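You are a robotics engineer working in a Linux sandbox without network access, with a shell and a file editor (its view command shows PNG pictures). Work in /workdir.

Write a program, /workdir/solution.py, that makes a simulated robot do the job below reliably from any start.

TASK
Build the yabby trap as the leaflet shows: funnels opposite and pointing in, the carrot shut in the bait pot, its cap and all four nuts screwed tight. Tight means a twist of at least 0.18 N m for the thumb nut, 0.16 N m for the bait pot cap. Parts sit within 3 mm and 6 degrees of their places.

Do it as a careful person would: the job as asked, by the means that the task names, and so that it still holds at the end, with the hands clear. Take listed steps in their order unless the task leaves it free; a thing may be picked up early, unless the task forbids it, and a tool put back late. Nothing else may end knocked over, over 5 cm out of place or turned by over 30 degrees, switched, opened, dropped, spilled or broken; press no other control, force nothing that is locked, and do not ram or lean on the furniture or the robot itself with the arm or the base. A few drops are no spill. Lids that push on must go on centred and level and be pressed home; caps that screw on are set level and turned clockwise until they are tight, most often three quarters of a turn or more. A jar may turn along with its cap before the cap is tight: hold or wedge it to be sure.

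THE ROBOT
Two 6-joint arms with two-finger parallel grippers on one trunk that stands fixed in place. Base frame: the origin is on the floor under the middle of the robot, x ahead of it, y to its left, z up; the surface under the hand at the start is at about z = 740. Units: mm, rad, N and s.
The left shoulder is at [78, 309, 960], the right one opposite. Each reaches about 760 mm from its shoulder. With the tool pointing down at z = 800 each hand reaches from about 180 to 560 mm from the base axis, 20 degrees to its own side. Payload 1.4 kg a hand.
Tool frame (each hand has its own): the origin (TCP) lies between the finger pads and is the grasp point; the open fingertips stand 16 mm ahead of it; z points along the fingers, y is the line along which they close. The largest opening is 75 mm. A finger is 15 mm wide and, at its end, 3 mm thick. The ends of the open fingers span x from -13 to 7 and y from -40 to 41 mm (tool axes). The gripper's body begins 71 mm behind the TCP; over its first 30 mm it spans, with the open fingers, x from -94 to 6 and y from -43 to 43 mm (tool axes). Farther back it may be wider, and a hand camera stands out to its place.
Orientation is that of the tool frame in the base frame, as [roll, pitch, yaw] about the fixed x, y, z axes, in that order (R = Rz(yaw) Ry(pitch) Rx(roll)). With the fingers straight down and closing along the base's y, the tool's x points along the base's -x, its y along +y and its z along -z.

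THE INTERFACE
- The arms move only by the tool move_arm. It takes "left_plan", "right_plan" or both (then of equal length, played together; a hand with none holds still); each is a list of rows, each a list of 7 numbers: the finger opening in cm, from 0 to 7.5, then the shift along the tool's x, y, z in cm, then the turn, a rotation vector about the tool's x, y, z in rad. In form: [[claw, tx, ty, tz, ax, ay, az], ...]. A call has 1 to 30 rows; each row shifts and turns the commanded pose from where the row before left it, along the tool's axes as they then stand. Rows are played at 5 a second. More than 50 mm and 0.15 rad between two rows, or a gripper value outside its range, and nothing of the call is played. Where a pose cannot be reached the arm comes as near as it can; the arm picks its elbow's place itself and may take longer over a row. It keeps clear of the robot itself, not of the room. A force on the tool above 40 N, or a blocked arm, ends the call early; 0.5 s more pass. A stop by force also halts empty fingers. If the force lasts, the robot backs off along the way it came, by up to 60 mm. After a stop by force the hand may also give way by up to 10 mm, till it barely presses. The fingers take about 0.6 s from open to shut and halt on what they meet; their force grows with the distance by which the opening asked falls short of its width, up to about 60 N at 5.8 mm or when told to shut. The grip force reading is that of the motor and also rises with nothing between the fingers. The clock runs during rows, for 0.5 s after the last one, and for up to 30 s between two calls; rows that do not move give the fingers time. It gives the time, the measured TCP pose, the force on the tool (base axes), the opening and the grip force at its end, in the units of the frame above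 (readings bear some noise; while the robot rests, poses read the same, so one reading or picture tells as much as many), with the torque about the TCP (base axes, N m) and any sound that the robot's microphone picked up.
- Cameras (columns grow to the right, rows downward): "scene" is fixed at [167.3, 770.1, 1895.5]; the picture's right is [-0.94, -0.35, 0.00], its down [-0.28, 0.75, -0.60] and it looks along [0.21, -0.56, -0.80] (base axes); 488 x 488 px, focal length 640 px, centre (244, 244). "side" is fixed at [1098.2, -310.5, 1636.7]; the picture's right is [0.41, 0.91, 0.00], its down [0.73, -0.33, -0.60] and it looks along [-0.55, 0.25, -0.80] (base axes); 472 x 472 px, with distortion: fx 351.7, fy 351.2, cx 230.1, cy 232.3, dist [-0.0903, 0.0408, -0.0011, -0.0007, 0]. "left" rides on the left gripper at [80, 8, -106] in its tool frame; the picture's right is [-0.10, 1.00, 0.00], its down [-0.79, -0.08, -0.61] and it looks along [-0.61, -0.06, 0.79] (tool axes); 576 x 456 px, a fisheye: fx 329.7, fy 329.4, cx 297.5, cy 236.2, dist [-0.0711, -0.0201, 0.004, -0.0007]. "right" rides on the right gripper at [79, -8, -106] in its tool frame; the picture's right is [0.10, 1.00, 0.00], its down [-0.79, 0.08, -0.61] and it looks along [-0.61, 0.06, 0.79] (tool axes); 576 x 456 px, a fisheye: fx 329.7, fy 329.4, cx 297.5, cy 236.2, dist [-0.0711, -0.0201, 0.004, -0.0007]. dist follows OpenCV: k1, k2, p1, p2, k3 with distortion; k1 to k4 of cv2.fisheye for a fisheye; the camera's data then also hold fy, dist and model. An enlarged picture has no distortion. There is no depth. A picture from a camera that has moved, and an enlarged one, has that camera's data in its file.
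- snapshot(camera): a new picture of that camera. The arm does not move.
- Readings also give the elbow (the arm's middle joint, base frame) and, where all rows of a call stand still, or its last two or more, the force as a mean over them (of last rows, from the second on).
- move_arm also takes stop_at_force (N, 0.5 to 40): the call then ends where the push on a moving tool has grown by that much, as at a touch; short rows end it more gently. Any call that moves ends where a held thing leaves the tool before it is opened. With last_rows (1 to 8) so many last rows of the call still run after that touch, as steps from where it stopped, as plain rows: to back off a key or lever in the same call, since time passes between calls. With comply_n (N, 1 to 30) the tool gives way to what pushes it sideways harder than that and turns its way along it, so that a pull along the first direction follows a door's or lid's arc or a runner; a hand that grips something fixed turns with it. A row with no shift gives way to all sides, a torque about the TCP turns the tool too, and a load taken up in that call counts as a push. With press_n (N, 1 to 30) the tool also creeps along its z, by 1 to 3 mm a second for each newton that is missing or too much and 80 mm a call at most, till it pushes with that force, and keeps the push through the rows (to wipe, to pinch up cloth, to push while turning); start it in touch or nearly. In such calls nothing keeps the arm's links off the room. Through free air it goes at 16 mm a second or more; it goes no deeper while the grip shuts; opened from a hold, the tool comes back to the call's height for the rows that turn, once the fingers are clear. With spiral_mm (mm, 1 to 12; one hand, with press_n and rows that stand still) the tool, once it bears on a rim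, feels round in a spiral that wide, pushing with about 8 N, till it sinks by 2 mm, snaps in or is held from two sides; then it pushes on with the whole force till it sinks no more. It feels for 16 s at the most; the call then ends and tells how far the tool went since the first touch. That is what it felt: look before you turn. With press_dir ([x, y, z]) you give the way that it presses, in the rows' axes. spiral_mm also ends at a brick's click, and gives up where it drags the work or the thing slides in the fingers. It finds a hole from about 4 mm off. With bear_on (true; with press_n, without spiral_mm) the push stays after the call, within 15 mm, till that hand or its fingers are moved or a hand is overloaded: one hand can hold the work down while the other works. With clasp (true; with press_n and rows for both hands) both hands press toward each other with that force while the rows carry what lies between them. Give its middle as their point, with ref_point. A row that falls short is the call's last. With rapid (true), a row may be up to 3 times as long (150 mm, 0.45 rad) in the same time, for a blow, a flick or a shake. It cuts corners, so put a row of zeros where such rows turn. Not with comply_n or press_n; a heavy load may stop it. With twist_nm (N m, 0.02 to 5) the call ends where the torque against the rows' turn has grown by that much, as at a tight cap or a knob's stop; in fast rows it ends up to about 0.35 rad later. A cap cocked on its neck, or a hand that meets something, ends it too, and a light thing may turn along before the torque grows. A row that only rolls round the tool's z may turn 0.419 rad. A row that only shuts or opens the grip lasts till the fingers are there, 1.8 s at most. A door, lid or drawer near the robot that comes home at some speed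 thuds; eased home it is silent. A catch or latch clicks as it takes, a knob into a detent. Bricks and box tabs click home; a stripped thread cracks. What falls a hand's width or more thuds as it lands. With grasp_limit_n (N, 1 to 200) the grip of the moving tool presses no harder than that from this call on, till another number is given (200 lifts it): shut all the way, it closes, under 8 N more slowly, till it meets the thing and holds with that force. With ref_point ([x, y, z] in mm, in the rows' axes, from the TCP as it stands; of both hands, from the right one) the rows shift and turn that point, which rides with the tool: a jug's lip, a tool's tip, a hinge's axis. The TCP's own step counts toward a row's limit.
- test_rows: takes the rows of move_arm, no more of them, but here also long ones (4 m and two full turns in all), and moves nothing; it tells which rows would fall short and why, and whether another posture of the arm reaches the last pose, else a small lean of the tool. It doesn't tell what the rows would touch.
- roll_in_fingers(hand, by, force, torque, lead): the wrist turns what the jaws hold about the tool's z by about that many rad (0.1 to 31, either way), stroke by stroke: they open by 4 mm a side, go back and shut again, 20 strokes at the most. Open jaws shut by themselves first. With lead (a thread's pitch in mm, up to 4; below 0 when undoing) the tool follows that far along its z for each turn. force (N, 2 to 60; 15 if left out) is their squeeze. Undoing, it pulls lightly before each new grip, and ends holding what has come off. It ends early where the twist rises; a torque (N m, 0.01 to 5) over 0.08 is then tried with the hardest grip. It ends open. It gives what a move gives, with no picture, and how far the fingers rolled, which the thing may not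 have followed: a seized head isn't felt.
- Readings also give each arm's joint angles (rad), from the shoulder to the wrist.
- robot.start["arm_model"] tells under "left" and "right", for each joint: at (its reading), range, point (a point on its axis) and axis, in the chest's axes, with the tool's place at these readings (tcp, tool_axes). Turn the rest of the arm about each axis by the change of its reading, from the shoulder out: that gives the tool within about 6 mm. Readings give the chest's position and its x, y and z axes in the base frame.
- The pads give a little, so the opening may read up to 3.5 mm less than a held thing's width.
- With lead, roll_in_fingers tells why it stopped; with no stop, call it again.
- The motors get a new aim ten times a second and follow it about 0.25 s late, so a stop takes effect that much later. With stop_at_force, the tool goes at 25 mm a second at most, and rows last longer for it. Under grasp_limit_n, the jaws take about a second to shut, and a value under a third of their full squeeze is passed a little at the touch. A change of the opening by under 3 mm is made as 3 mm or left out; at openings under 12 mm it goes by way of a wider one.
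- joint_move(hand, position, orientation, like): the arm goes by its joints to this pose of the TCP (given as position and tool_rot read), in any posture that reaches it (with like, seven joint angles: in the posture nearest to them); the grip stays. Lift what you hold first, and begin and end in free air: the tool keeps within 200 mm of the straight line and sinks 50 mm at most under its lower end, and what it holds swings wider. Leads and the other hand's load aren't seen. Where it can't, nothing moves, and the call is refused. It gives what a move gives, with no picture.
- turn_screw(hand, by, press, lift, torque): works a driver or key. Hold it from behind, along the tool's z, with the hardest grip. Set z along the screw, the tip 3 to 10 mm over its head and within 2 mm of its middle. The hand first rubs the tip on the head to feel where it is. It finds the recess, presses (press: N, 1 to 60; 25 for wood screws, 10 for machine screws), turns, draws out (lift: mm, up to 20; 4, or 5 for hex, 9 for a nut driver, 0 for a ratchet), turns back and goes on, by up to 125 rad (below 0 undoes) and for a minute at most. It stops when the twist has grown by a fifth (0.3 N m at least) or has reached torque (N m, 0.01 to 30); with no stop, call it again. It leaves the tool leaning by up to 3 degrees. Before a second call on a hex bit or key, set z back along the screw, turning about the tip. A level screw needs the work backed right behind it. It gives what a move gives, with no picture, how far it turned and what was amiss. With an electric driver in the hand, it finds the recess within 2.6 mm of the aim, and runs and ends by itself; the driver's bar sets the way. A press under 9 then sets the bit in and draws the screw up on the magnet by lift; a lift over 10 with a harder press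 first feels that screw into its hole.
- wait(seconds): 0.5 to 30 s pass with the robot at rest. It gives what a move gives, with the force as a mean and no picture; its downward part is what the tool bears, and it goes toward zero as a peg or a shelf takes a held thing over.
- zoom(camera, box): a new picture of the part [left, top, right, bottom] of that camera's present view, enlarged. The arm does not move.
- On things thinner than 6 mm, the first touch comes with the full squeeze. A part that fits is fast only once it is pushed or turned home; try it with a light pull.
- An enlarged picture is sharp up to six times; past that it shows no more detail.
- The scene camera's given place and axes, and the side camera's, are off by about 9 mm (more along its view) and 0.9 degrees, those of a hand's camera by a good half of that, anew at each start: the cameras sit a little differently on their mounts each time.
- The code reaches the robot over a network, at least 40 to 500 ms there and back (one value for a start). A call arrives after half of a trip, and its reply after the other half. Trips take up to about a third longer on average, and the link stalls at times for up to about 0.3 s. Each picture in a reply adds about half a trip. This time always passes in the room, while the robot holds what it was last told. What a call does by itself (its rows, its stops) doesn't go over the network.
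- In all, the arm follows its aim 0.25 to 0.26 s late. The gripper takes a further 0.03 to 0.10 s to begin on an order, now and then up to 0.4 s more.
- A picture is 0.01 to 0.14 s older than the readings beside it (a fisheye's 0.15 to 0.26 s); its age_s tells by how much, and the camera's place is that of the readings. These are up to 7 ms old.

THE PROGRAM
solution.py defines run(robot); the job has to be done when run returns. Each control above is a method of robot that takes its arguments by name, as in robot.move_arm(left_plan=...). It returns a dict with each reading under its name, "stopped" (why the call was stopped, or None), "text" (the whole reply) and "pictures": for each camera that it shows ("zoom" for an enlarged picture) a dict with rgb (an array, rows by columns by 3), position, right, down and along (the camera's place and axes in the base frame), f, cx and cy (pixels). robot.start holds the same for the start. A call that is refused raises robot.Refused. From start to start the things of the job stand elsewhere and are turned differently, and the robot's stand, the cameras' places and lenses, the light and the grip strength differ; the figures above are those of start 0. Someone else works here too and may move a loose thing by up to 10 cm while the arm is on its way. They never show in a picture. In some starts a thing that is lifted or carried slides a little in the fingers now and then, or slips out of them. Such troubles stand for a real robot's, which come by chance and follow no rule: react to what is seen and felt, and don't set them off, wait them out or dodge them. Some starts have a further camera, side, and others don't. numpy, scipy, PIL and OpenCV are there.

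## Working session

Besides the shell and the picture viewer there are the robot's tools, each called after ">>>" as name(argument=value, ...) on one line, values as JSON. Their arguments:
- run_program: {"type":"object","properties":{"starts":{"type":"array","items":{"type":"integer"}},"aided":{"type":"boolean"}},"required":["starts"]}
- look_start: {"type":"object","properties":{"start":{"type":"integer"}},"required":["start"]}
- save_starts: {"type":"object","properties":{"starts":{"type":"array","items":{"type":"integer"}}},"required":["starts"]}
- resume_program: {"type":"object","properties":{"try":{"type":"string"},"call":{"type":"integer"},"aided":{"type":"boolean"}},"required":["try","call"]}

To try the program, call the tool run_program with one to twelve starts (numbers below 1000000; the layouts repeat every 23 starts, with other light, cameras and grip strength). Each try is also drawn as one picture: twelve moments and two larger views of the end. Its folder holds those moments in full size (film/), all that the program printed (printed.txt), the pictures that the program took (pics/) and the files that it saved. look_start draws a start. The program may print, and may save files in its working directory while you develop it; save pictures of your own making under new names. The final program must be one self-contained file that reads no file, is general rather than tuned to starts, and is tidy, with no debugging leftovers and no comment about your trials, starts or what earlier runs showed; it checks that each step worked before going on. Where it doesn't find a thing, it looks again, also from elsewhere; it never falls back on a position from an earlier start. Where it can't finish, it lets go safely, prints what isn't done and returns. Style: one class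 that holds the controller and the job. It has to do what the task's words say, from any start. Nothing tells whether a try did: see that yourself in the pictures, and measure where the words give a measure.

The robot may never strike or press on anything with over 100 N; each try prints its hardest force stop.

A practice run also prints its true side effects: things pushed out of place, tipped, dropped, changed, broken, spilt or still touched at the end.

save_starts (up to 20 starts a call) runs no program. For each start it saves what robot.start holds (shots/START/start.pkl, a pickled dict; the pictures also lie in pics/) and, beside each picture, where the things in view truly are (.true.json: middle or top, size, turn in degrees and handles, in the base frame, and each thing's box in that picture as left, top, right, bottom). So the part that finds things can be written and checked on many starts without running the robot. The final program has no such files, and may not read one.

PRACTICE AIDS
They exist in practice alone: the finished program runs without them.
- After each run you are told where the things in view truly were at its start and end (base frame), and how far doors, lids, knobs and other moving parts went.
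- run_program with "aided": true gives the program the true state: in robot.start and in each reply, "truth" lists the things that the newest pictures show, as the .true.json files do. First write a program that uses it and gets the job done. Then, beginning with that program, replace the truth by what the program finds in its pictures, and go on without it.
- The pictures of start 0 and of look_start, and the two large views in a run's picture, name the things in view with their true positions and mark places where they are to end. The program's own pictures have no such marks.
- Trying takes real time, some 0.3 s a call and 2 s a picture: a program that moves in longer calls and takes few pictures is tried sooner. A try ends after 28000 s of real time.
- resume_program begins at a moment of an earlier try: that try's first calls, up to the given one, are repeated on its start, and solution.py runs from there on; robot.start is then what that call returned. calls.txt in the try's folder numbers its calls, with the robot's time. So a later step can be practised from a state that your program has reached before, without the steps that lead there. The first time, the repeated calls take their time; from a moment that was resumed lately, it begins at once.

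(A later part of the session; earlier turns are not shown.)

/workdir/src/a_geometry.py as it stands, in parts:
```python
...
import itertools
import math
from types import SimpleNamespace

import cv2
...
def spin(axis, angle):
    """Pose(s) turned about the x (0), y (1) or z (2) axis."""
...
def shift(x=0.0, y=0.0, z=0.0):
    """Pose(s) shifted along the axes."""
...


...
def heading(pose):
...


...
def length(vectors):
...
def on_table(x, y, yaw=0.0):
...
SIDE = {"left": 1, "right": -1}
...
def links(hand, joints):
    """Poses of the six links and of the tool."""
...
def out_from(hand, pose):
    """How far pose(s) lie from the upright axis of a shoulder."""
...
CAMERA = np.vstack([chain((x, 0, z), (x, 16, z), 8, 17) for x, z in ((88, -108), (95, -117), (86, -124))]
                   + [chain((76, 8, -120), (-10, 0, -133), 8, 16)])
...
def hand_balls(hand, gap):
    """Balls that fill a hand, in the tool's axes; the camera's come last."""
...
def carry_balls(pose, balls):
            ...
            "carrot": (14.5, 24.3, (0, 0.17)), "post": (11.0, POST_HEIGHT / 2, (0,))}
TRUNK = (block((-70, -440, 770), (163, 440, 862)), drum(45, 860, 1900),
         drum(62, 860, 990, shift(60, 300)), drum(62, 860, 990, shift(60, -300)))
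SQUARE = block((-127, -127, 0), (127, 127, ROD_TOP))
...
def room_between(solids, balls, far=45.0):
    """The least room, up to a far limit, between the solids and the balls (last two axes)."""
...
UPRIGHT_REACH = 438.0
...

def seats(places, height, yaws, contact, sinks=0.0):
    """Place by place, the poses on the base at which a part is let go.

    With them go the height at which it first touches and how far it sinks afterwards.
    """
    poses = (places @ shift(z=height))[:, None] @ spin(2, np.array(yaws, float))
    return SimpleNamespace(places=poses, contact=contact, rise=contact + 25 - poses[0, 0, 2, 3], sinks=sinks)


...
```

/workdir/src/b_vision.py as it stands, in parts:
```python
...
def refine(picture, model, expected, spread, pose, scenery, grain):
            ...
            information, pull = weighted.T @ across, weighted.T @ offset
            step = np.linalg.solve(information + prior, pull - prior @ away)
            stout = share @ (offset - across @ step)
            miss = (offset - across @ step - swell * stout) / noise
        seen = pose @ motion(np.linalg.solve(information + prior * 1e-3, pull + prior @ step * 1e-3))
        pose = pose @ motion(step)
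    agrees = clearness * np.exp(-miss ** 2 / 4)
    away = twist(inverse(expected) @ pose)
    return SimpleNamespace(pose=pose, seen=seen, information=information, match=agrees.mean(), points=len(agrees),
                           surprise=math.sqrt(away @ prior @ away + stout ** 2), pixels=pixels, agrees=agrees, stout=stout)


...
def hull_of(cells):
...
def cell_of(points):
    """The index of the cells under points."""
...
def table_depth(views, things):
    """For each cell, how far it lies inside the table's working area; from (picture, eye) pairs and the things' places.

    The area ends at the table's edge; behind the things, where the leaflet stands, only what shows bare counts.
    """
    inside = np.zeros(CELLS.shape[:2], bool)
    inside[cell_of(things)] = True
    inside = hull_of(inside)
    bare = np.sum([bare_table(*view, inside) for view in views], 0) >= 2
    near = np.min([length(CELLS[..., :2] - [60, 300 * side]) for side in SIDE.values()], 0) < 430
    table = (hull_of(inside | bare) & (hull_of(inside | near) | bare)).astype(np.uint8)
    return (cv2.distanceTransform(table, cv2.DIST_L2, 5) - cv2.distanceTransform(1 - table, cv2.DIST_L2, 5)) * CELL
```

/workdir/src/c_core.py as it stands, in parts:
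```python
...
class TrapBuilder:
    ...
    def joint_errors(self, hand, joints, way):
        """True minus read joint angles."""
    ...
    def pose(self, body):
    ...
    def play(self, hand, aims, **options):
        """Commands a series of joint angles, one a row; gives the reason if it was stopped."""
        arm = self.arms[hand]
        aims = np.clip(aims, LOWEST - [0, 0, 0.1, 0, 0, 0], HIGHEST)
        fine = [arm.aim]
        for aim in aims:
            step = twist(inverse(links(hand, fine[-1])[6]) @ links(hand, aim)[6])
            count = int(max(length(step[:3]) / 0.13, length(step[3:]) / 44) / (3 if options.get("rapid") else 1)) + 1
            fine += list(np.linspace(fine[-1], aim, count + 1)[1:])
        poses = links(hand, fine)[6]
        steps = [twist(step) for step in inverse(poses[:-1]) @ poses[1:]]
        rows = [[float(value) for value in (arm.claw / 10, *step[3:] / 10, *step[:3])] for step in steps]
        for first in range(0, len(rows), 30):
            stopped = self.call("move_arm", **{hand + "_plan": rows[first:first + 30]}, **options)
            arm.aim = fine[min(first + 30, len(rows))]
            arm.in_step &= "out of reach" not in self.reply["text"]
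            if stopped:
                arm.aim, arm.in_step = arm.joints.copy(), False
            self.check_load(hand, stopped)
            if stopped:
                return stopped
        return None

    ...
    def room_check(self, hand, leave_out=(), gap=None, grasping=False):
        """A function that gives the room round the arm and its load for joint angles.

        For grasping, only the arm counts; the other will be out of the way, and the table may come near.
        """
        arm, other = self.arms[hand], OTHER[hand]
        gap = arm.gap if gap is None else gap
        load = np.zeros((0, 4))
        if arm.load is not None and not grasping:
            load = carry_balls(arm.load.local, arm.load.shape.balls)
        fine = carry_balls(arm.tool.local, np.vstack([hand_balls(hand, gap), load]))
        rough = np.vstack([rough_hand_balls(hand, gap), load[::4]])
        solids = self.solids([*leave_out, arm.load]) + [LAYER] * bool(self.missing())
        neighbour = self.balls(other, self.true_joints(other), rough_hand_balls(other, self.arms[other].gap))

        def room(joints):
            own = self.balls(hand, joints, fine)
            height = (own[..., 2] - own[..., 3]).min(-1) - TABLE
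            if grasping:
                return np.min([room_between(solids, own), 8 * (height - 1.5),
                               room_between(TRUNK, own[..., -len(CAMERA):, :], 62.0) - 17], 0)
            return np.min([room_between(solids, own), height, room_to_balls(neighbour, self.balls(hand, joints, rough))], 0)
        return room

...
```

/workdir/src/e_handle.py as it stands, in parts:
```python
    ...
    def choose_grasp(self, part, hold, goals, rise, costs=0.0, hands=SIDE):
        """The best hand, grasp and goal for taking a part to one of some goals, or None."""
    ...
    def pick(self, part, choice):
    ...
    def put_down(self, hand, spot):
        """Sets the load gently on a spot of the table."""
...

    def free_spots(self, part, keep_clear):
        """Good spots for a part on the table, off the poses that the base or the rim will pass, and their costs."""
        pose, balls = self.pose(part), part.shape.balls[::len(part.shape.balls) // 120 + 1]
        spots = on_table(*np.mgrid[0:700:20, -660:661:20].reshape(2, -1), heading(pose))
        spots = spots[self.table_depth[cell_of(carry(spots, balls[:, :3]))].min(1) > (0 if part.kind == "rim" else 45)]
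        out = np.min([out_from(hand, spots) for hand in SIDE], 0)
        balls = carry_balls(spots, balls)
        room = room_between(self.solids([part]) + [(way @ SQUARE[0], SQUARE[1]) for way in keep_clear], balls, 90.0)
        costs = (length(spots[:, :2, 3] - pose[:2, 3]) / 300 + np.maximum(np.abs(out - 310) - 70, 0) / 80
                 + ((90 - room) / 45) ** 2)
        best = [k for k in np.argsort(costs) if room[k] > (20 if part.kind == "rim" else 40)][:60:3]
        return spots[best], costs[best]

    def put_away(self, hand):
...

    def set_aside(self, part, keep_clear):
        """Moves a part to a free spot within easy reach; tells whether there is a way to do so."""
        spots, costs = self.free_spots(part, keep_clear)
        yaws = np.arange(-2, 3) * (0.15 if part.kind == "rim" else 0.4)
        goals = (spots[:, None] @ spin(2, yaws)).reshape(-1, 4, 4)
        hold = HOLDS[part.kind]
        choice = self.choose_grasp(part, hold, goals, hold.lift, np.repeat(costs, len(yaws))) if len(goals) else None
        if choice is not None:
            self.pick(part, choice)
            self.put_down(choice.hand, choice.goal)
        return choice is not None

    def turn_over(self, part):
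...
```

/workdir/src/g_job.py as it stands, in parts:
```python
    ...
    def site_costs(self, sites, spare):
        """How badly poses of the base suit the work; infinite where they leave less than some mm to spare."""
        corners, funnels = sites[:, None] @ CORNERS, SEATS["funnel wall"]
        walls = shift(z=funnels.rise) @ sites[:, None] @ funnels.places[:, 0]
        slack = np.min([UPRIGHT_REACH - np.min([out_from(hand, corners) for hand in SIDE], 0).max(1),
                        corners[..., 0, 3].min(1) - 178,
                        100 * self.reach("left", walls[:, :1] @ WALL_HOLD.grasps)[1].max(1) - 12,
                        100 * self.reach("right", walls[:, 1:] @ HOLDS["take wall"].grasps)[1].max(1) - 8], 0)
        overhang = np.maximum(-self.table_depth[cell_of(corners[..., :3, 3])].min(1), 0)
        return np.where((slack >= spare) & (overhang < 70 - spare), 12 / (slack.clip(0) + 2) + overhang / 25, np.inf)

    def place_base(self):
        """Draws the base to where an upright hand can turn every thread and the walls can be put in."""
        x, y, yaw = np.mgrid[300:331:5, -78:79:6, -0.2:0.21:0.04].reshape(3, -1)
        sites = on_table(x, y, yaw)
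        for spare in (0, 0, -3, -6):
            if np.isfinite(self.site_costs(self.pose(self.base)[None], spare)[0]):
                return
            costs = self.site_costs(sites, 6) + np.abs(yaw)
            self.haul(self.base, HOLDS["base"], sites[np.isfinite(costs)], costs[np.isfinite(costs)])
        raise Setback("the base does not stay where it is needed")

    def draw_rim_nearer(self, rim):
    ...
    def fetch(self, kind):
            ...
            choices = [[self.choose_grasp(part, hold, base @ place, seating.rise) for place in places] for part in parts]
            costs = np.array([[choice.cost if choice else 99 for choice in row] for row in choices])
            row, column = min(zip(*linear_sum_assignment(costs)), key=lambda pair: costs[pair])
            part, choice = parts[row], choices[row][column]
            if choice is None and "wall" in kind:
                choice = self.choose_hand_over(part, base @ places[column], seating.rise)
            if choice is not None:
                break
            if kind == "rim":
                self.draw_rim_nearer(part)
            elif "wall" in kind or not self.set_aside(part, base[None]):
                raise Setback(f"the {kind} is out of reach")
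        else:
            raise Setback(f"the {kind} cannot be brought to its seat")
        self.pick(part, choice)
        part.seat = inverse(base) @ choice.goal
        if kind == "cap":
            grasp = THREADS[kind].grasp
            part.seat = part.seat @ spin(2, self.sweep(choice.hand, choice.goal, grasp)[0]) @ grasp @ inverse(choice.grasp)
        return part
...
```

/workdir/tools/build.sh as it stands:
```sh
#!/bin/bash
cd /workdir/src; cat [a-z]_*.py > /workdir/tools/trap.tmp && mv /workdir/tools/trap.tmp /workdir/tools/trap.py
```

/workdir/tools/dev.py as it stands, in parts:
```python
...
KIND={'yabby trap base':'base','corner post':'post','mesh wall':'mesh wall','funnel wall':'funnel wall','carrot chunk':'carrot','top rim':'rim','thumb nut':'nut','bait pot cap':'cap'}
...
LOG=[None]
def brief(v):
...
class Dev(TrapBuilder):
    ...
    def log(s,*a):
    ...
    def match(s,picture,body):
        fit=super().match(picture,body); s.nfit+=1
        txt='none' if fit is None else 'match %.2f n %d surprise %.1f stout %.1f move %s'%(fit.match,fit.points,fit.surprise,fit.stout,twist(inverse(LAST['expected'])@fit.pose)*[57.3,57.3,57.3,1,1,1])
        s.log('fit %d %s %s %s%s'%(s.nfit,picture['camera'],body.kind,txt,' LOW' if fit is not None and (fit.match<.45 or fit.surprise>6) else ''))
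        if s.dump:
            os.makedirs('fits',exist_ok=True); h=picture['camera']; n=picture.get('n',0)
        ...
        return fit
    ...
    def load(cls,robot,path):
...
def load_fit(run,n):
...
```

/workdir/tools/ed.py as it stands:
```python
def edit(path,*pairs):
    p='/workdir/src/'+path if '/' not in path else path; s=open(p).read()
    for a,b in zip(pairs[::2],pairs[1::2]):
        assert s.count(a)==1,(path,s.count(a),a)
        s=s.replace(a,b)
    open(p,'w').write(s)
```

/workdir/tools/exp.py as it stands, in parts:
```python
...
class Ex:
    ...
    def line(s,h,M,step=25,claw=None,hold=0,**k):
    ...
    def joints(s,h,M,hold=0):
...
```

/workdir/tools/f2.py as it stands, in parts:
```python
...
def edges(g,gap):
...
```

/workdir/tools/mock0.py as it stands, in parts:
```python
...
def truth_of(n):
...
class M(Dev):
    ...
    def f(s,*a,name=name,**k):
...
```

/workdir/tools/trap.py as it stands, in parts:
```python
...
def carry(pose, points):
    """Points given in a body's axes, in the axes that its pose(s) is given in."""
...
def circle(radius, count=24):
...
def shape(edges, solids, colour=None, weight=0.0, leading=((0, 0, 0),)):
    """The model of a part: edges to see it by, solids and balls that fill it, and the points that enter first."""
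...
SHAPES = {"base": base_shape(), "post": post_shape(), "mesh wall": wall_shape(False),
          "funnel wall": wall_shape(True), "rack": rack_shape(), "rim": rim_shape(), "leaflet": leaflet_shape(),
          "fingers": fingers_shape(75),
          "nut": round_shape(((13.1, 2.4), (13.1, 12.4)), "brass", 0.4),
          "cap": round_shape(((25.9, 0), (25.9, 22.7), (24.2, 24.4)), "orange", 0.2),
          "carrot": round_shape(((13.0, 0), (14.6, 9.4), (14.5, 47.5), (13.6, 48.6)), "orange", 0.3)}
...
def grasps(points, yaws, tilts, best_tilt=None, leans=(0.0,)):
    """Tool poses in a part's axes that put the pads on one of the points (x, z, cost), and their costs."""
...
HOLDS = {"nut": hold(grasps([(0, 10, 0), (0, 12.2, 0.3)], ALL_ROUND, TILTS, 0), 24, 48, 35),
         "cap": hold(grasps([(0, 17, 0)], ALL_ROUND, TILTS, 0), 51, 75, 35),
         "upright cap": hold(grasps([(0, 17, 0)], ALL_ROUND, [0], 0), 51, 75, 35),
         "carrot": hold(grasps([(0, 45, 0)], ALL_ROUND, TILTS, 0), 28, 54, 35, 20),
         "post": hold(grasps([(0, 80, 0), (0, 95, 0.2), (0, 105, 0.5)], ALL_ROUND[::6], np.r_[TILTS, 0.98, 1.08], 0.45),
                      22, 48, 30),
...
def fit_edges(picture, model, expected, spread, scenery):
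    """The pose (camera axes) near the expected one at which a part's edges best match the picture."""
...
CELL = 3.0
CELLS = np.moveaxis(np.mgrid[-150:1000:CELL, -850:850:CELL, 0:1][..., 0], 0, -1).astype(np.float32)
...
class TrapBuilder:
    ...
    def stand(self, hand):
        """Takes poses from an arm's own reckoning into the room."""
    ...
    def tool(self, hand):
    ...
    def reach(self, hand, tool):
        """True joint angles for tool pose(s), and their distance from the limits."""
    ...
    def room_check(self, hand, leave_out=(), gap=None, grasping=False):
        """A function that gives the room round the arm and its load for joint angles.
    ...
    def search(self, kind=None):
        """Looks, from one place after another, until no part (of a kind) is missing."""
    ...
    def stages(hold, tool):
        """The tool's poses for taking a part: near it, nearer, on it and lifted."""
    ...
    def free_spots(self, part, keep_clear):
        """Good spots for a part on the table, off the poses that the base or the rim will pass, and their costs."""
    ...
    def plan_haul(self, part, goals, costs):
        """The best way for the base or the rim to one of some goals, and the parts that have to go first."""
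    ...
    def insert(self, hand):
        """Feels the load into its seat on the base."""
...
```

```bash
cd /workdir; cat tools/mock0.py; cat /tmp/t9.py
```

```text
"""kinematic stand-in: runs the job's planning on the layouts"""
import sys,pickle,json; sys.path.insert(0,'/workdir/tools')
from dev import *
def truth_of(n):
    T=[]
    for c in ('scene','side','left','right'):
        try:
            for t in json.load(open(f'/workdir/shots/{n}/pics/000_{c}.true.json'))['things']:
                if not any(u['name']==t['name'] and u['centre']==t['centre'] for u in T): T.append(t)
        except FileNotFoundError: pass
    return T
class Mock:
    class Refused(Exception): pass
    def __init__(s,n):
        s.n=n; s.start=pickle.load(open(f'/workdir/shots/{n}/start.pkl','rb'))
        s.start['truth']=truth_of(n); s.r=dict(s.start); s.P={}; s.strokes=0
        for h in SIDE:
            r,p,y=s.r[h+'_tool_rot']; s.P[h]=shift(*s.r[h+'_position'])@spin(2,y)@spin(1,p)@spin(0,r)
        s.mount={h:inverse(s.P[h])@camera_pose(s.start['pictures'][h]) for h in SIDE}; s.r['text']=''
    def rep(s):
        for h in SIDE:
            a=s.P[h]; s.r[h+'_position']=a[:3,3].tolist(); s.r[h+'_tool_rot']=[math.atan2(a[2,1],a[2,2]),-math.asin(a[2,0]),heading(a)]
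        s.r['stopped']=None; return dict(s.r)
    def move_arm(s,left_plan=None,right_plan=None,**k):
        for h,pl in (('left',left_plan),('right',right_plan)):
            for r in pl or []:
                m=3 if k.get('rapid') else 1
                assert length(r[1:4])<5*m and length(r[4:])<.15*m and 0<=r[0]<=7.5,r
                s.P[h]=s.P[h]@motion(np.r_[r[4:],np.array(r[1:4])*10]); s.r[h+'_finger_gap']=r[0]*10 or ME[0].arms[h].hold.width; s.r['time']+=.2
        s.r['time']+=.5; r=s.rep()
        if 'twist_nm' in k:
            s.strokes+=1
            if s.strokes%3==0: r['stopped']='twist'
        return r
    def joint_move(s,hand,position,orientation,**k):
        s.P[hand]=shift(*position)@spin(2,orientation[2])@spin(1,orientation[1])@spin(0,orientation[0]); return s.rep()
    def wait(s,**k): return s.rep()
    def snapshot(s,camera):
        p=dict(s.start['pictures'].get(camera,s.start['pictures']['scene']))
        if camera in SIDE:
            C=s.P[camera]@s.mount[camera]; p.update(position=C[:3,3],right=C[:3,0],down=C[:3,1],along=C[:3,2])
        return dict(pictures={camera:p})
    def zoom(s,camera,box): return dict(pictures=dict(zoom=s.snapshot(camera)['pictures'][camera]))
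trap.FRICTION_LAG[:]=0
class M(Dev):
    dump=False; saving=False; jitter=0
    def measure(s,picture,body,least=.45): return True
    def recheck(s): pass
    def track(s,*a): return True
    def stands_twist(s,hand,t): return True
    def height_over_seat(s,part): return 0
    def lower(s,hand,goal): s.slide(hand,s.holding_at(hand,goal))
    def wiggle(s,hand,goal,radius,swing=0,harder=0):
        s.slide(hand,s.holding_at(hand,shift(z=0 if harder or s.arms[hand].load.kind=='cap' else -8)@goal)); return s.misses(s.arms[hand].load,goal)
    def holding(s,hand,joints): return np.zeros(6)
    def follow(s,hand,path,*a,**k):
        if not k.get('free',True) and (s.arms[hand].load is None or s.arms[hand].load.seat is None or s.arms[hand].load.kind=='cap'): k['push']=0
        m=np.minimum(np.array(path)-LOWEST,HIGHEST-np.array(path)).min()
        if m<-.02: s.log('LIMIT %.2f'%m); print('  limit %.2f'%m,[f.name for f in traceback.extract_stack()[-7:-1] if f.name!='method'])
        return super().follow(hand,path,*a,**k)
    def survey(s):
        T=s.robot.start['truth']; w=[t for t in T if t['name']=='mesh wall']; f=[t for t in T if t['name']=='funnel wall']
        yaw=np.radians(w[0]['yaw']); w.sort(key=lambda t:-length(np.subtract(t['centre'],f[0]['centre'])))
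        s.rebase(s.rack,None,on_table(*w[0]['centre'][:2],yaw)@shift(0,81),np.ones(6)*1e-3); s.rack.known=True; s.fill_rack()
        p=dict(s.robot.start['pictures']['scene']); s.views=[(p,camera_pose(p))]; s.find_leaflet()
        for t in T:
            k=KIND.get(t['name'])
            if k is None or 'wall' in k: continue
            p=s.missing(k)[0]; yaw=np.radians(t['yaw']); yaw=wrap(yaw,PI/2) if k=='base' else yaw
            s.rebase(p,None,on_table(*t['centre'][:2],yaw),np.ones(6)*1e-3); p.known=True
        x,y=CELLS[...,0],CELLS[...,1]
        trap.bare_table=lambda *a:(np.minimum(np.minimum(x-180,800-abs(y)),700-x) if s.robot.n%23!=22 else np.minimum((x+y-183)/1.414,(950-x-y)))>0
        s.table_depth=table_depth([(0,0)]*2,np.vstack([s.outline(p) for p in s.parts if p is not s.leaflet]))
for name in ('set_aside','draw_rim_nearer','haul'):
    def f(s,*a,name=name,**k):
        b=brief(a[0]); r=getattr(Dev,name)(s,*a,**k); print('  ',name,b,'->',brief(s.pose(a[0])),r if r is False else ''); return r
    f.__name__=name; setattr(M,name,f)
if __name__=='__main__':
    for n in sys.argv[1:]:
        os.makedirs('/tmp/mock'+n,exist_ok=True); os.chdir('/tmp/mock'+n); LOG[0]=None
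        print('LAYOUT',n); t=time.time(); s=M(Mock(int(n)))
        try: s.build()
        except Exception: traceback.print_exc(file=sys.stdout)
        print('  calls',s.ncall,'sim %.0f cpu %.0f'%(s.reply['time'],time.time()-t),flush=True)
import sys; sys.path.insert(0,'/workdir/tools')
from mock0 import *
os.chdir('/tmp')
for n in (0,5):
  for kind,tilt in (('nut',PI/2),('nut',PI),('cap',PI/2),('cap',PI),('carrot',PI/2),('post',PI/2)):
    out=[]
    for (x,y) in ((330,-250),(450,-130),(560,-560)):
      for yaw in ((0,1.2,2.4,3.6,4.8) if tilt<2 else (0,)):
        s=M(Mock(n)); s.survey(); p=[q for q in s.parts if q.kind==kind][0]
        for q in s.parts:
            if q is not p and q.parent is None and q.kind in ROUND and length(q.local[:2,3]-[x,y])<90: q.local=shift(1000)@q.local
        p.local=on_table(x,y,yaw)@tilted(kind,tilt); t=time.time()
        try: s.turn_over(p); out.append('%.0f'%np.degrees(np.arccos(np.clip(s.pose(p)[2,2],-1,1))))
        except Setback as e: out.append('X' if 'toppled' in str(e) else str(e))
      out.append('|')
    print(n,kind,round(tilt,1),*out,'%.1f s'%(time.time()-t),flush=True)
```

```bash
cd /workdir; grep -l "the other arm; short" runs/*/log.txt; python3 - <<'E'
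import sys; sys.path.insert(0,'tools')
from ed import edit
edit('a_geometry.py','import math\n','import math\nimport re\n','(163, 440, 862)','(160, 440, 862)')
edit('c_core.py','''            arm.in_step &= "out of reach" not in self.reply["text"]
            if stopped:
                arm.aim, arm.in_step = arm.joints.copy(), False
''','''            short = re.search(r"row (\\d+): ([^;]*); short by ([\\d.]+) mm", self.reply["text"])
            if stopped:
                arm.aim, arm.in_step = arm.joints.copy(), False
            elif short:
                row, stopped = first + int(short[1]), short[2]
                part = min(float(short[3]) / (length(steps[row - 1][3:]) + 0.1), 1)
                arm.aim, arm.in_step = fine[row] + part * (fine[row - 1] - fine[row]), False
''',
'''        For grasping, only the arm counts; the other will be out of the way, and the table may come near.
''','''        For grasping, only the arm counts; the other will be out of the way, and the table may come near.
        The robot itself keeps the hand, as it reckons its place and as if it were wide open, off the trunk.
''',
'''                return np.min([room_between(solids, own), 8 * (height - 1.5),
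                               room_between(TRUNK, own[..., -len(CAMERA):, :], 62.0) - 17], 0)
''','''                reckoned = links(hand, joints - self.joint_errors(hand, joints, 0.0))[6]
                off_trunk = room_between(TRUNK, carry_balls(reckoned, hand_balls(hand, 75)), 50.0) - 5
                return np.min([room_between(solids, own), 8 * (height - 1.5), off_trunk], 0)
''')
edit('g_job.py','corners[..., 0, 3].min(1) - 178','corners[..., 0, 3].min(1) - 195','np.mgrid[300:331:5,','np.mgrid[310:336:5,')
E
cat > /tmp/u1.py <<'E'
import sys,glob; sys.path.insert(0,'/workdir/tools')
from dev import *
LOG[0]=open('/dev/null','w')
class R: pass
for run in sorted(glob.glob('/workdir/runs/039_*')):
    fs=sorted(glob.glob(run+'/s*.pkl'),key=lambda f:int(f.split('/s')[-1][:-4]))
    s=Dev.load(R(),fs[0])
    x, y, yaw = np.mgrid[310:336:5, -78:79:6, -0.2:0.21:0.04].reshape(3, -1)
    sites=on_table(x,y,yaw); c=s.site_costs(sites,6)+abs(yaw); k=c.argmin()
    print(run[-3:],np.isfinite(c).sum(),'best',x[k],y[k],'%.2f'%yaw[k],'%.2f'%c[k],'range x',x[np.isfinite(c)].min(),x[np.isfinite(c)].max(),'y',y[np.isfinite(c)].min(),y[np.isfinite(c)].max(), 'actual',brief(Dev.load(R(),fs[1]).pose(s.base)) if 0 else '')
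    s=Dev.load(R(),fs[1]); print('      placed',brief(s.pose(s.base)))
E
tools/build.sh; python3 /tmp/u1.py
```

```text
runs/039_start325/log.txt
315 89 best 325.0 0.0 0.00 0.64 range x 315.0 335.0 y -36.0 36.0 actual 
      placed P(314 -19 740 y0 t0)
316 97 best 325.0 0.0 0.00 0.64 range x 315.0 335.0 y -36.0 36.0 actual 
      placed P(318 -2 740 y-1 t0)
317 97 best 325.0 0.0 0.00 0.64 range x 315.0 335.0 y -36.0 36.0 actual 
      placed P(310 -24 740 y-1 t0)
318 93 best 325.0 0.0 0.00 0.64 range x 315.0 335.0 y -36.0 36.0 actual 
      placed P(300 7 740 y2 t0)
319 95 best 325.0 0.0 0.00 0.64 range x 315.0 335.0 y -36.0 36.0 actual 
      placed P(318 0 740 y1 t0)
320 93 best 325.0 0.0 0.00 0.64 range x 315.0 335.0 y -36.0 36.0 actual 
      placed P(313 -2 740 y-1 t0)
321 97 best 325.0 0.0 0.00 0.64 range x 315.0 335.0 y -36.0 36.0 actual Traceback (most recent call last):
  File "/tmp/u1.py", line 11, in <module>
    s=Dev.load(R(),fs[1]); print('      placed',brief(s.pose(s.base)))
                   ~~^^^
IndexError: list index out of range
```

```bash
cd /workdir; ls runs/039_start316/*.pkl runs/039_start321/*.pkl; grep -n "set_aside\|nut@" runs/039_start316/log.txt | head -20; cat > /tmp/u2.py <<'E'
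import sys,glob; sys.path.insert(0,'/workdir/tools')
from dev import *
LOG[0]=open('/dev/null','w')
np.set_printoptions(precision=3)
class R: pass
run='/workdir/runs/039_start316'
fs=sorted(glob.glob(run+'/s*.pkl'),key=lambda f:int(f.split('/s')[-1][:-4]))
s=Dev.load(R(),fs[-1])
part=[p for p in s.parts if not p.done and p.kind=='nut'][0]; print(s.pose(part)[:3,3])
hold=HOLDS['nut']; hand='right'
taking=s.stages(hold,s.pose(part)@hold.grasps)
j,m=s.reach(hand,taking)
for k in np.argsort(-m.min(0))[:6]:
    print(np.degrees(np.arccos(-hold.grasps[k][2,2])).round(),hold.grasps[k][:3,3],m[:,k],j[2,k],s.room_check(hand,[part],hold.opening,grasping=True)(j[:,k]))
print(s.stand(hand)); print(s.arms[hand].tool.local)
E
python3 /tmp/u2.py
```

```text
runs/039_start316/s115.pkl
runs/039_start316/s141.pkl
runs/039_start316/s180.pkl
runs/039_start316/s212.pkl
runs/039_start316/s243.pkl
runs/039_start316/s274.pkl
runs/039_start316/s311.pkl
runs/039_start316/s351.pkl
runs/039_start316/s390.pkl
runs/039_start316/s429.pkl
runs/039_start316/s479.pkl
runs/039_start316/s526.pkl
runs/039_start316/s55.pkl
runs/039_start316/s639.pkl
runs/039_start316/s770.pkl
runs/039_start316/s903.pkl
runs/039_start321/s46.pkl
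45:  15   12    > confirm right nut@0,0 394.80 49.10 0.00
48:  16   12    > confirm right nut@0,0 439.50 -34.00 0.00
51:  17   12    > confirm right nut@0,0 511.50 -308.50 0.00
54:  18   12    > confirm right nut@0,0 706.50 -503.50 0.00
197:  57   88    < plan_haul [A(21, 4, 4) [nut@398,52 nut@445,-29]] 
198:  57   88    > set_aside nut@398,52 A(21, 4, 4)
199:  57   88     > take nut@398,52 choice(left tilt 0 at [ 0.9 -0.5 19. ] goal P(300 240 740 y23 t0) cost 1.61)
212:  71  118    < set_aside True 
240:  73  118    < plan_haul [A(21, 4, 4) [nut@445,-29]] 
241:  73  118    > set_aside nut@445,-29 A(21, 4, 4)
242:  73  118     > take nut@445,-29 choice(right tilt 0 at [-0.3  1.  19. ] goal P(420 -220 740 y-46 t0) cost 1.77)
257:  90  152    < set_aside True 
1275: 528  908    > take nut@419,-221 choice(right tilt 0 at [ 0.5  0.9 19. ] goal P(203 -113 876 y-1 t0) cost 0.94)
1280: 534  923   < fetch nut@418,-222 cpu 3
1346: 563  979   > screw nut@202,-112 None
1435: 638 1208   > height_over_seat nut@202,-113
1457: 641 1208    > take nut@299,240 choice(left tilt 0 at [ 0.9 -0.5 19. ] goal P(207 112 876 y-16 t0) cost 0.96)
1462: 648 1223   < fetch nut@299,242 
1525: 677 1272   > screw nut@206,111 None
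1634: 769 1526   > height_over_seat nut@205,112
[ 729.548 -490.785  740.   ]
50.0 [-6.039  1.618 16.551] [ 0.709  0.466 -0.023 -0.023] [-0.281  1.551  0.368  0.36   1.554 -0.011] [45.    45.    -6.971 45.   ]
50.0 [-6.039  1.618 18.751] [ 0.708  0.466 -0.018 -0.028] [-0.281  1.544  0.372  0.362  1.554 -0.011] [45.    45.    10.629 45.   ]
44.0 [-2.766  4.791 19.369] [-0.15 -0.15 -0.15 -0.15] [-0.182  1.562  0.24   0.788  2.126  0.703] [45.    45.     2.075 45.   ]
50.0 [-3.126  5.414 18.751] [-0.15 -0.15 -0.15 -0.15] [-0.162  1.586  0.24   0.677  2.203  0.667] [45.   45.   13.03 45.  ]
0.0 [ 0.707 -0.707 21.2  ] [-0.15 -0.15 -0.15 -0.15] [-0.308  1.525  0.24   1.385  1.569  0.479] [ 45.     45.    -57.505  45.   ]
10.0 [-0.409  0.409 21.237] [-0.15 -0.15 -0.15 -0.15] [-0.288  1.515  0.24   1.241  1.652  0.492] [ 45.     45.    -60.199  45.   ]
[[ 1.     0.    -0.008  8.493]
 [ 0.     1.     0.002 -1.417]
 [ 0.008 -0.002  1.    -1.063]
 [ 0.     0.     0.     1.   ]]
[[ 1.     0.001 -0.001 -0.748]
 [-0.001  1.    -0.001 -0.906]
 [ 0.001  0.001  1.    -2.193]
 [ 0.     0.     0.     1.   ]]
```

```bash
cd /workdir; cat > /tmp/u3.py <<'E'
import sys,glob; sys.path.insert(0,'/workdir/tools')
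from mock0 import *
D={}
for n in range(23):
    for t in truth_of(n):
        k=KIND.get(t['name'])
        if k: D.setdefault(k,[]).append((min(length(np.array(t['centre'][:2])-[60,300*s]) for s in (1,-1)),n))
for k,v in D.items():
    v.sort(); print(k,len(v),'min',[int(a) for a,_ in v[:3]],'max',['%d(%d)'%a for a in v[-8:]])
E
python3 /tmp/u3.py; ls shots | sort -n | tr '\n' ' '
```

```text
base 23 min [365, 373, 379] max ['597(5)', '600(14)', '600(4)', '603(2)', '610(11)', '621(13)', '627(16)', '634(17)']
post 92 min [247, 279, 295] max ['627(3)', '628(2)', '631(11)', '634(5)', '640(21)', '648(17)', '676(8)', '681(9)']
mesh wall 46 min [297, 306, 409] max ['513(13)', '514(10)', '516(6)', '516(0)', '520(19)', '523(17)', '524(13)', '531(10)']
funnel wall 46 min [329, 355, 408] max ['509(17)', '509(9)', '509(8)', '510(13)', '510(6)', '518(3)', '526(8)', '532(9)']
carrot 23 min [250, 317, 331] max ['461(16)', '478(6)', '479(4)', '504(17)', '507(13)', '539(7)', '560(9)', '588(1)']
rim 23 min [533, 548, 559] max ['659(6)', '668(0)', '669(14)', '680(2)', '695(3)', '708(19)', '713(4)', '727(13)']
nut 92 min [214, 215, 221] max ['536(19)', '537(1)', '543(10)', '552(13)', '622(3)', '627(12)', '632(16)', '688(17)']
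cap 23 min [293, 304, 306] max ['412(14)', '413(6)', '429(10)', '447(21)', '467(19)', '527(5)', '590(3)', '654(22)']
0 1 2 3 4 5 6 7 8 9 10 11 12 13 14 15 16 17 18 19 20 21 22 23 24 25 
```

```bash
cd /workdir; grep -n "> set_aside\|plan_haul \[\|< set_aside\|choice(" runs/039_start321/log.txt | head -20 | cut -c1-200; cat > /tmp/u4.py <<'E'
import sys,glob; sys.path.insert(0,'/workdir/tools')
from dev import *
LOG[0]=open('/dev/null','w')
np.set_printoptions(precision=3)
class R: pass
s=Dev.load(R(),'/workdir/runs/039_start321/s46.pkl')
def draw(s,name,extra=()):
    d=s.table_depth; im=np.dstack([np.where(d>0,200,90)+np.where(d>45,30,0)]*3).astype(np.uint8)
    im=cv2.resize(im,None,fx=2,fy=2,interpolation=cv2.INTER_NEAREST)
    def px(p): return ((p[...,:2]-CELLS[0,0,:2])/CELL*2)[...,::-1].astype(int)
    for p in s.parts:
        if p.known:
            for e in carry(s.pose(p),p.shape.edges[:,:2]): cv2.line(im,tuple(map(int,px(e[0]))),tuple(map(int,px(e[1]))),(0,0,255),1)
    for q in extra:
        for e in carry(q,SHAPES['base'].edges[:4*3,:2]): cv2.line(im,tuple(map(int,px(e[0]))),tuple(map(int,px(e[1]))),(255,0,0),1)
    for y in (-300,300): cv2.circle(im,tuple(map(int,px(np.array([60,y])))),20,(0,120,0),2)
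    cv2.imwrite(name,im[::-1,::-1])
x, y, yaw = np.mgrid[310:336:5, -78:79:6, -0.2:0.21:0.04].reshape(3, -1)
sites=on_table(x,y,yaw); c=s.site_costs(sites,6)+abs(yaw); ok=np.isfinite(c)
poses,bl=s.plan_haul(s.base,sites[ok],c[ok]); print(brief(bl))
draw(s,'/workdir/v/z.png',poses[::10])
rim=[p for p in s.parts if p.kind=='rim'][0]
spots,costs=s.free_spots(rim,poses); print(len(spots),spots[:,:2,3],costs)
E
python3 /tmp/u4.py
```

```text
153:  48   75    < plan_haul [A(21, 4, 4) [rim@593,163 carrot@391,-82 nut@247,161 nut@476,43 nut@273,121 nut@280,212]] 
154:  48   75    > set_aside rim@593,163 A(21, 4, 4)
155:  48   75    < set_aside False 
156:  48   75    > set_aside carrot@391,-82 A(21, 4, 4)
157:  48   75     > take carrot@391,-82 choice(right tilt 0 at [ 0.9  0.5 54. ] goal P(420 -220 740 y-23 t0) cost 1.06)
170:  62  102    < set_aside True 
198:  64  102    < plan_haul [A(21, 4, 4) [rim@592,163 nut@247,161 nut@475,42 nut@273,120 nut@280,212]] 
199:  64  102    > set_aside rim@592,163 A(21, 4, 4)
200:  64  102    < set_aside False 
201:  64  102    > set_aside nut@247,161 A(21, 4, 4)
202:  64  102     > take nut@247,161 choice(right tilt 10 at [-0.  -0.6 21.2] goal P(520 -180 740 y-46 t0) cost 3.83)
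215:  79  133    < set_aside True 
243:  81  133    < plan_haul [A(21, 4, 4) [rim@593,163 nut@476,43 nut@273,121 nut@280,212]] 
244:  81  133    > set_aside rim@593,163 A(21, 4, 4)
245:  81  133    < set_aside False 
246:  81  133    > set_aside nut@476,43 A(21, 4, 4)
247:  81  133     > take nut@476,43 choice(right tilt 20 at [-1.5 -1.5 21. ] goal P(520 -280 740 y-46 t0) cost 3.55)
256:  86  143    < set_aside SETBACK the nut is not where it was
309:  92  146    < plan_haul [A(21, 4, 4) [rim@593,163 nut@423,95 nut@273,121 nut@280,212]] 
310:  92  146    > set_aside rim@593,163 A(21, 4, 4)
[rim@593,163 carrot@391,-82 nut@247,161 nut@476,43 nut@273,121 nut@280,212]
0 [] []
```

View /workdir/v/z.png

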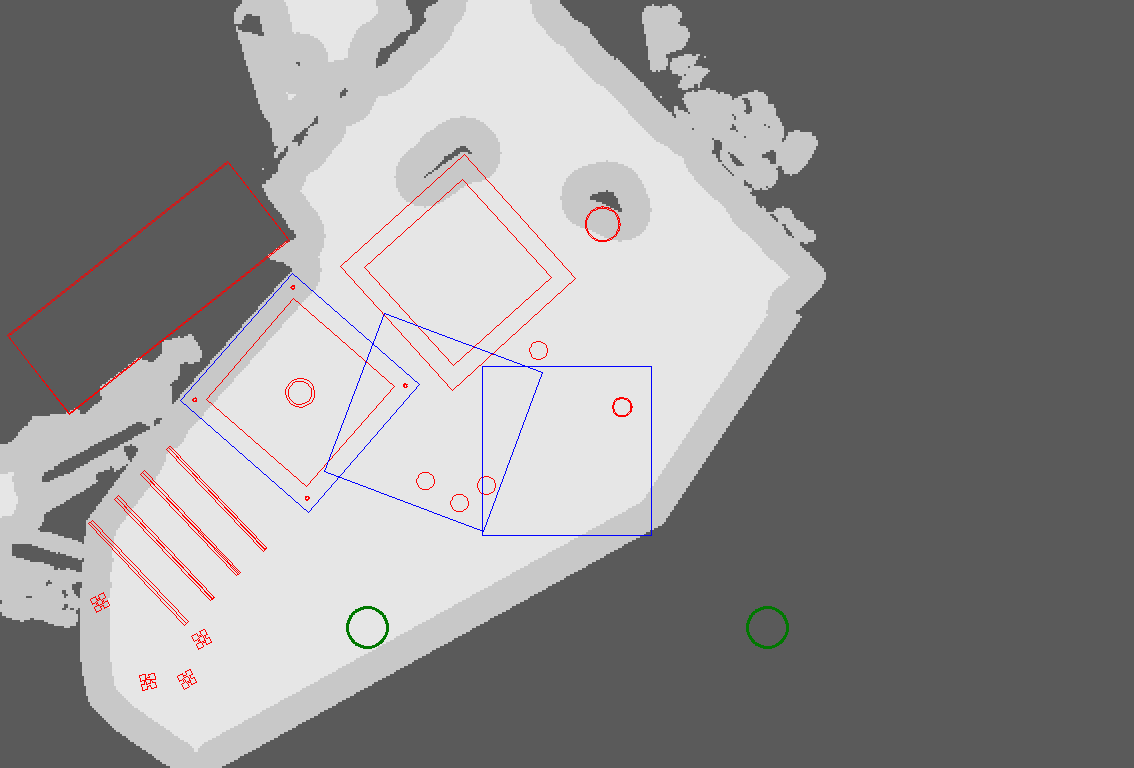

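View /workdir/shots/22/pics/000_scene.png

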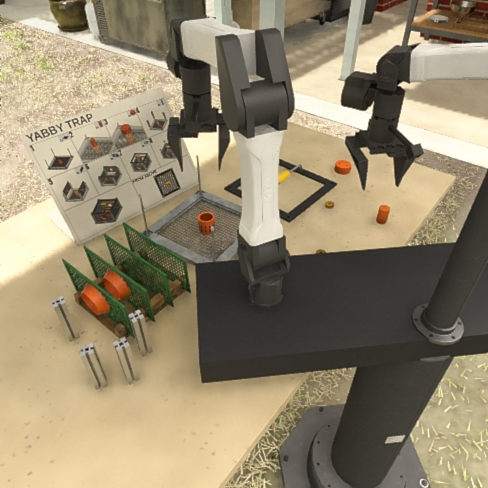

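```bash
cd /workdir; python3 - <<'E'
import sys; sys.path.insert(0,'tools')
from ed import edit
edit('b_vision.py','''& (hull_of(inside | near) | bare)).astype(np.uint8)
''','''& (hull_of(inside | near) | bare)).astype(np.uint8)
    gaps = cv2.connectedComponents(1 - table)[1]
    table[np.bincount(gaps.ravel())[gaps] < 2000] = 1
''',
'''    return SimpleNamespace(pose=pose, seen=seen, information=information, match=agrees.mean(), points=len(agrees),
                           surprise=math.sqrt(away @ prior @ away + stout ** 2), pixels=pixels, agrees=agrees, stout=stout)
''','''    level = np.abs(edges[1][:, 2]) < 0.5
    return SimpleNamespace(pose=pose, seen=seen, information=information, match=agrees.mean(), points=len(agrees),
                           level_match=agrees @ level / (level.sum() + 1),
                           surprise=math.sqrt(away @ prior @ away + stout ** 2), pixels=pixels, agrees=agrees, stout=stout)
''')
edit('a_geometry.py','''def seats(places,''','''def by_the_tips(usual):
    """A hold with the part nearer to the ends of the fingers, which reaches a little farther."""
    return SimpleNamespace(**dict(vars(usual), grasps=usual.grasps @ shift(4.5, 0, -5.4)))


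def seats(places,''')
edit('e_handle.py','''    def free_spots(self, part, keep_clear):
        """Good spots for a part on the table, off the poses that the base or the rim will pass, and their costs."""
        pose, balls = self.pose(part), part.shape.balls[::len(part.shape.balls) // 120 + 1]
        spots = on_table(*np.mgrid[0:700:20, -660:661:20].reshape(2, -1), heading(pose))
        spots = spots[self.table_depth[cell_of(carry(spots, balls[:, :3]))].min(1) > (0 if part.kind == "rim" else 45)]
        out = np.min([out_from(hand, spots) for hand in SIDE], 0)
        balls = carry_balls(spots, balls)
        room = room_between(self.solids([part]) + [(way @ SQUARE[0], SQUARE[1]) for way in keep_clear], balls, 90.0)
        costs = (length(spots[:, :2, 3] - pose[:2, 3]) / 300 + np.maximum(np.abs(out - 310) - 70, 0) / 80
                 + ((90 - room) / 45) ** 2)
        best = [k for k in np.argsort(costs) if room[k] > (20 if part.kind == "rim" else 40)][:60:3]
        return spots[best], costs[best]
''','''    def free_spots(self, part, keep_clear, turns=(0.0,), shared=False):
        """Good spots for a part on the table, off the poses that the base or the rim will pass, and their costs.

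        They lie in the reach of one hand or, if they are shared, of both.
        """
        pose, balls = self.pose(part), part.shape.balls[::len(part.shape.balls) // 120 + 1]
        least_depth, least_room = (-40, 20) if part.kind == "rim" else (45, 40)
        spots = on_table(*np.mgrid[0:720:20, -660:661:20].reshape(2, -1, 1), heading(pose) + np.array(turns))
        spots = spots.reshape(-1, 4, 4)
        depth = self.table_depth[cell_of(carry(spots, balls[:, :3]))].min(1)
        spots, depth = spots[depth > least_depth], depth[depth > least_depth]
        outs = [out_from(hand, spots) for hand in SIDE]
        out = np.max(outs, 0) - 150 if shared else np.min(outs, 0)
        solids = self.solids([part]) + [(way @ SQUARE[0], SQUARE[1]) for way in keep_clear]
        room = room_between(solids, carry_balls(spots, balls), 90.0)
        costs = (length(spots[:, :2, 3] - pose[:2, 3]) / 300 + np.maximum(np.abs(out - 310) - 70, 0) / 80
                 + ((90 - room) / 45) ** 2 + np.maximum(-depth, 0) / 20)
        best = [k for k in np.argsort(costs) if room[k] > least_room][:60 * len(turns):3]
        return spots[best], costs[best]
''',
'''    def set_aside(self, part, keep_clear):
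        """Moves a part to a free spot within easy reach; tells whether there is a way to do so."""
        spots, costs = self.free_spots(part, keep_clear)
        yaws = np.arange(-2, 3) * (0.15 if part.kind == "rim" else 0.4)
        goals = (spots[:, None] @ spin(2, yaws)).reshape(-1, 4, 4)
        hold = HOLDS[part.kind]
        choice = self.choose_grasp(part, hold, goals, hold.lift, np.repeat(costs, len(yaws))) if len(goals) else None
        if choice is not None:
            self.pick(part, choice)
            self.put_down(choice.hand, choice.goal)
        return choice is not None
''','''    def set_aside(self, part, keep_clear, shared=False):
        """Moves a part to a free spot within easy reach; tells whether there is a way to do so."""
        turns = np.arange(-2, 3) * (0.2 if part.kind == "rim" else 0.4)
        spots, costs = self.free_spots(part, keep_clear, turns, shared)
        for hold in (HOLDS[part.kind], by_the_tips(HOLDS[part.kind])) if len(spots) else ():
            choice = self.choose_grasp(part, hold, spots, hold.lift, costs)
            if choice is not None:
                self.pick(part, choice)
                self.put_down(choice.hand, choice.goal)
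                return True
        return False
''')
edit('g_job.py','''            if kind == "rim":
                self.draw_rim_nearer(part)
            elif "wall" in kind or not self.set_aside(part, base[None]):
''','''            near = min(out_from(hand, self.pose(part)) for hand in SIDE) < UPRIGHT_REACH
            if kind == "rim":
                self.draw_rim_nearer(part)
            elif "wall" in kind or not self.set_aside(part, base[None], shared=near):
''')
edit('/workdir/tools/dev.py',"'match %.2f n %d surprise %.1f stout %.1f move %s'%(fit.match,fit.points,","'match %.2f level %.2f n %d surprise %.1f stout %.1f move %s'%(fit.match,fit.level_match,fit.points,")
E
tools/build.sh; grep -n "match" tools/vf.py tools/scr.py tools/ins.py tools/slides.py | head; cat >> /tmp/u4.py <<'E'
t=(s.table_depth>0).astype(np.uint8); gaps=cv2.connectedComponents(1-t)[1]; t[np.bincount(gaps.ravel())[gaps]<2000]=1
s.table_depth=(cv2.distanceTransform(t, cv2.DIST_L2, 5) - cv2.distanceTransform(1 - t, cv2.DIST_L2, 5)) * CELL
t0=time.time()
spots,costs=s.free_spots(rim,poses,np.arange(-2,3)*.2); print(len(spots),[brief(x) for x in spots[::8]],costs[::8],time.time()-t0)
print(brief(s.choose_grasp(rim,HOLDS['rim'],spots,30,costs)),time.time()-t0)
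E
python3 /tmp/u4.py; cat >> /tmp/u2.py <<'E'
spots,costs=s.free_spots(part,s.pose(s.base)[None],np.arange(-2,3)*.4)
for d in (0,3,6,9):
    part.local=shift(.96*d,-.27*d)@part.local if d==0 else shift(.96*3,-.27*3)@part.local
    print(d,brief(s.choose_grasp(part,HOLDS['nut'],spots,35,costs)),brief(s.choose_grasp(part,by_the_tips(HOLDS['nut']),spots,35,costs)))
E
python3 /tmp/u2.py | tail -4
```

```text
tools/vf.py:5:    d=load_fit(run,n); im=overlay(d['pic'],d['fit'],1); cv2.putText(im,n+' '+d['kind']+(' %.2f'%d['fit'].match if d['fit'] else ''),(20,20),0,.6,(0,0,255),2); ims.append(im)
tools/slides.py:8:        m=re.search(r'fit (\d+) (\w+) ([a-z ]+) match (\S+) .*move \[(.*)\]',l)
[rim@593,163 carrot@391,-82 nut@247,161 nut@476,43 nut@273,121 nut@280,212]
2 [[ 580. -220.]
 [ 560. -240.]] [5.43  6.094]
15 ['P(700 180 740 y155 t0)', 'P(600 -220 740 y155 t0)'] [4.467 5.924] 1.1987648010253906
choice(left tilt 45 at [ 5.533  1.245 43.06 ] goal P(700 180 740 y155 t0) cost 5.85) 1.3126137256622314
0 None choice(right tilt 50 at [-12.828   3.437  18.775] goal P(420 -420 740 y-23 t0) cost 4.62)
3 None choice(right tilt 50 at [-12.828   3.437  18.775] goal P(420 -420 740 y-23 t0) cost 4.99)
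6 None choice(right tilt 50 at [-12.828   3.437  18.775] goal P(420 -420 740 y-23 t0) cost 5.99)
9 None None
```

```bash
cd /workdir; cat > /tmp/u5.py <<'E'
import sys,glob,re; sys.path.insert(0,'/workdir/tools')
from mock0 import *
for run in sorted(glob.glob('/workdir/runs/03[59]_*')):
    if not os.path.exists(run+'/log.txt'): continue
    L=open(run+'/log.txt').read().split('\n'); n=int(run.split('start')[1])%23
    T=np.array([t['centre'][:2] for t in truth_of(n) if t['name']=='corner post']); out=[]
    for i,l in enumerate(L):
        if '> confirm' in l and ' post@' in l:
            fs=[]
            for m in L[i+1:i+5]:
                g=re.search(r'fit (\d+) \w+ post match (\S+)',m)
                if g: fs.append((float(g[2]),int(g[1])))
                elif 'fit' not in m: break
            if not fs or max(fs)[0]<.58: continue
            d=load_fit(run,max(fs)[1]); f=trap._f(d) if 0 else trap.fit_edges(d['pic'],SHAPES['post'],d['expected'],d['spread'],d['scenery'])
            if f is None: continue
            p=(d['camera']@f.pose)[:2,3]; e=length(T-p).min()
            out.append('%s%s %.2f/%.2f%s'%('' if e<35 else 'X',d['pic']['camera'][:2],f.match,f.level_match,'' if e<35 else '(%d)'%max(fs)[1]))
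    print(run[-3:],' | '.join(out))
E
python3 /tmp/u5.py
```

```text
307 sc 0.91/0.85 | sc 0.93/0.88 | sc 0.97/0.93 | sc 0.74/0.84
308 Xri 0.70/0.12(30) | Xri 0.62/0.27(32) | Xri 0.52/0.28(36) | Xri 0.60/0.22(41) | Xri 0.62/0.41(43) | Xri 0.58/0.32(45) | Xri 0.60/0.21(50) | sc 0.96/0.94 | sc 0.95/0.86 | sc 0.98/0.90 | sc 0.95/0.89
309 sc 0.93/0.93 | sc 0.86/0.92 | sc 0.75/0.88 | sc 0.84/0.87
310 sc 0.96/0.92 | si 0.93/0.94 | si 0.95/0.94 | si 0.98/0.93
311 sc 0.83/0.87 | si 0.90/0.84 | le 0.77/0.81 | le 0.90/0.85
312 sc 0.96/0.91 | sc 0.92/0.95 | si 0.97/0.89 | si 0.95/0.89
313 ri 0.68/0.69 | sc 0.94/0.87 | sc 0.92/0.85 | si 0.76/0.85 | si 0.83/0.89
314 si 0.93/0.94 | si 0.90/0.93 | si 0.85/0.91 | Xle 0.73/0.30(83) | Xle 0.67/0.20(86) | le 0.91/0.86
315 sc 0.94/0.94 | sc 0.90/0.94 | sc 0.86/0.92 | sc 0.90/0.94
316 sc 0.97/0.96 | sc 0.97/0.92 | sc 0.98/0.92 | sc 0.96/0.88
317 sc 0.91/0.89 | sc 0.84/0.81 | sc 0.76/0.81 | Xle 0.69/0.43(78) | Xle 0.60/0.36(91) | Xle 0.74/0.31(95) | Xle 0.70/0.17(98) | Xle 0.61/0.23(101) | le 0.96/0.93
318 sc 0.94/0.87 | sc 0.85/0.93 | sc 0.97/0.94 | Xsc 0.61/0.52(48) | Xsc 0.69/0.46(52) | le 0.89/0.87
319 sc 0.87/0.90 | sc 0.92/0.87 | Xsc 0.60/0.37(78) | si 0.87/0.88 | Xle 0.58/0.18(108) | Xri 0.68/0.51(135) | Xri 0.73/0.63(136) | le 0.75/0.59
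320 sc 0.89/0.89 | Xsc 0.59/0.45(65) | le 0.83/0.84 | le 0.88/0.79 | Xri 0.71/0.43(114) | Xri 0.69/0.41(115) | Xri 0.80/0.45(121) | Xle 0.64/0.22(230) | Xle 0.74/0.10(231) | Xle 0.82/0.13(546) | Xle 0.80/0.12(583) | Xle 0.59/0.00(638) | Xle 0.60/0.31(640) | Xri 0.59/0.46(663) | le 0.90/0.68
321 si 0.78/0.84 | si 0.81/0.86 | si 0.89/0.94 | si 0.82/0.88
322 sc 0.88/0.91 | sc 0.85/0.95 | sc 0.90/0.94 | sc 0.83/0.87
323 sc 0.89/0.85 | sc 0.91/0.88 | sc 0.90/0.89 | le 0.81/0.79
324 sc 0.93/0.88 | sc 0.95/0.89 | sc 0.92/0.87 | si 0.94/0.87
325 sc 0.89/0.88 | sc 0.84/0.89 | sc 0.82/0.92 | Xle 0.63/0.24(92) | Xle 0.68/0.33(94) | Xle 0.58/0.31(97) | si 0.96/0.92 | Xle 0.59/0.22(528) | Xri 0.18/0.12(582) | Xri 0.76/0.20(601) | Xri 0.81/0.37(644) | Xle 0.61/0.06(692) | Xri 0.68/0.32(732) | Xri 0.57/0.33(782) | ri 0.50/0.12 | Xri 0.77/0.24(850) | Xri 0.73/0.26(886) | Xsi 0.53/0.46(1131) | Xri 0.57/0.17(1162) | Xle 0.66/0.30(1303) | Xle 0.88/0.42(1315) | Xle 0.61/0.25(1350) | Xle 0.82/0.40(1354) | Xri 0.60/0.20(1399)
326 Xri 0.58/0.51(31) | sc 0.93/0.93 | sc 0.75/0.89 | sc 0.85/0.90 | sc 0.91/0.93
```

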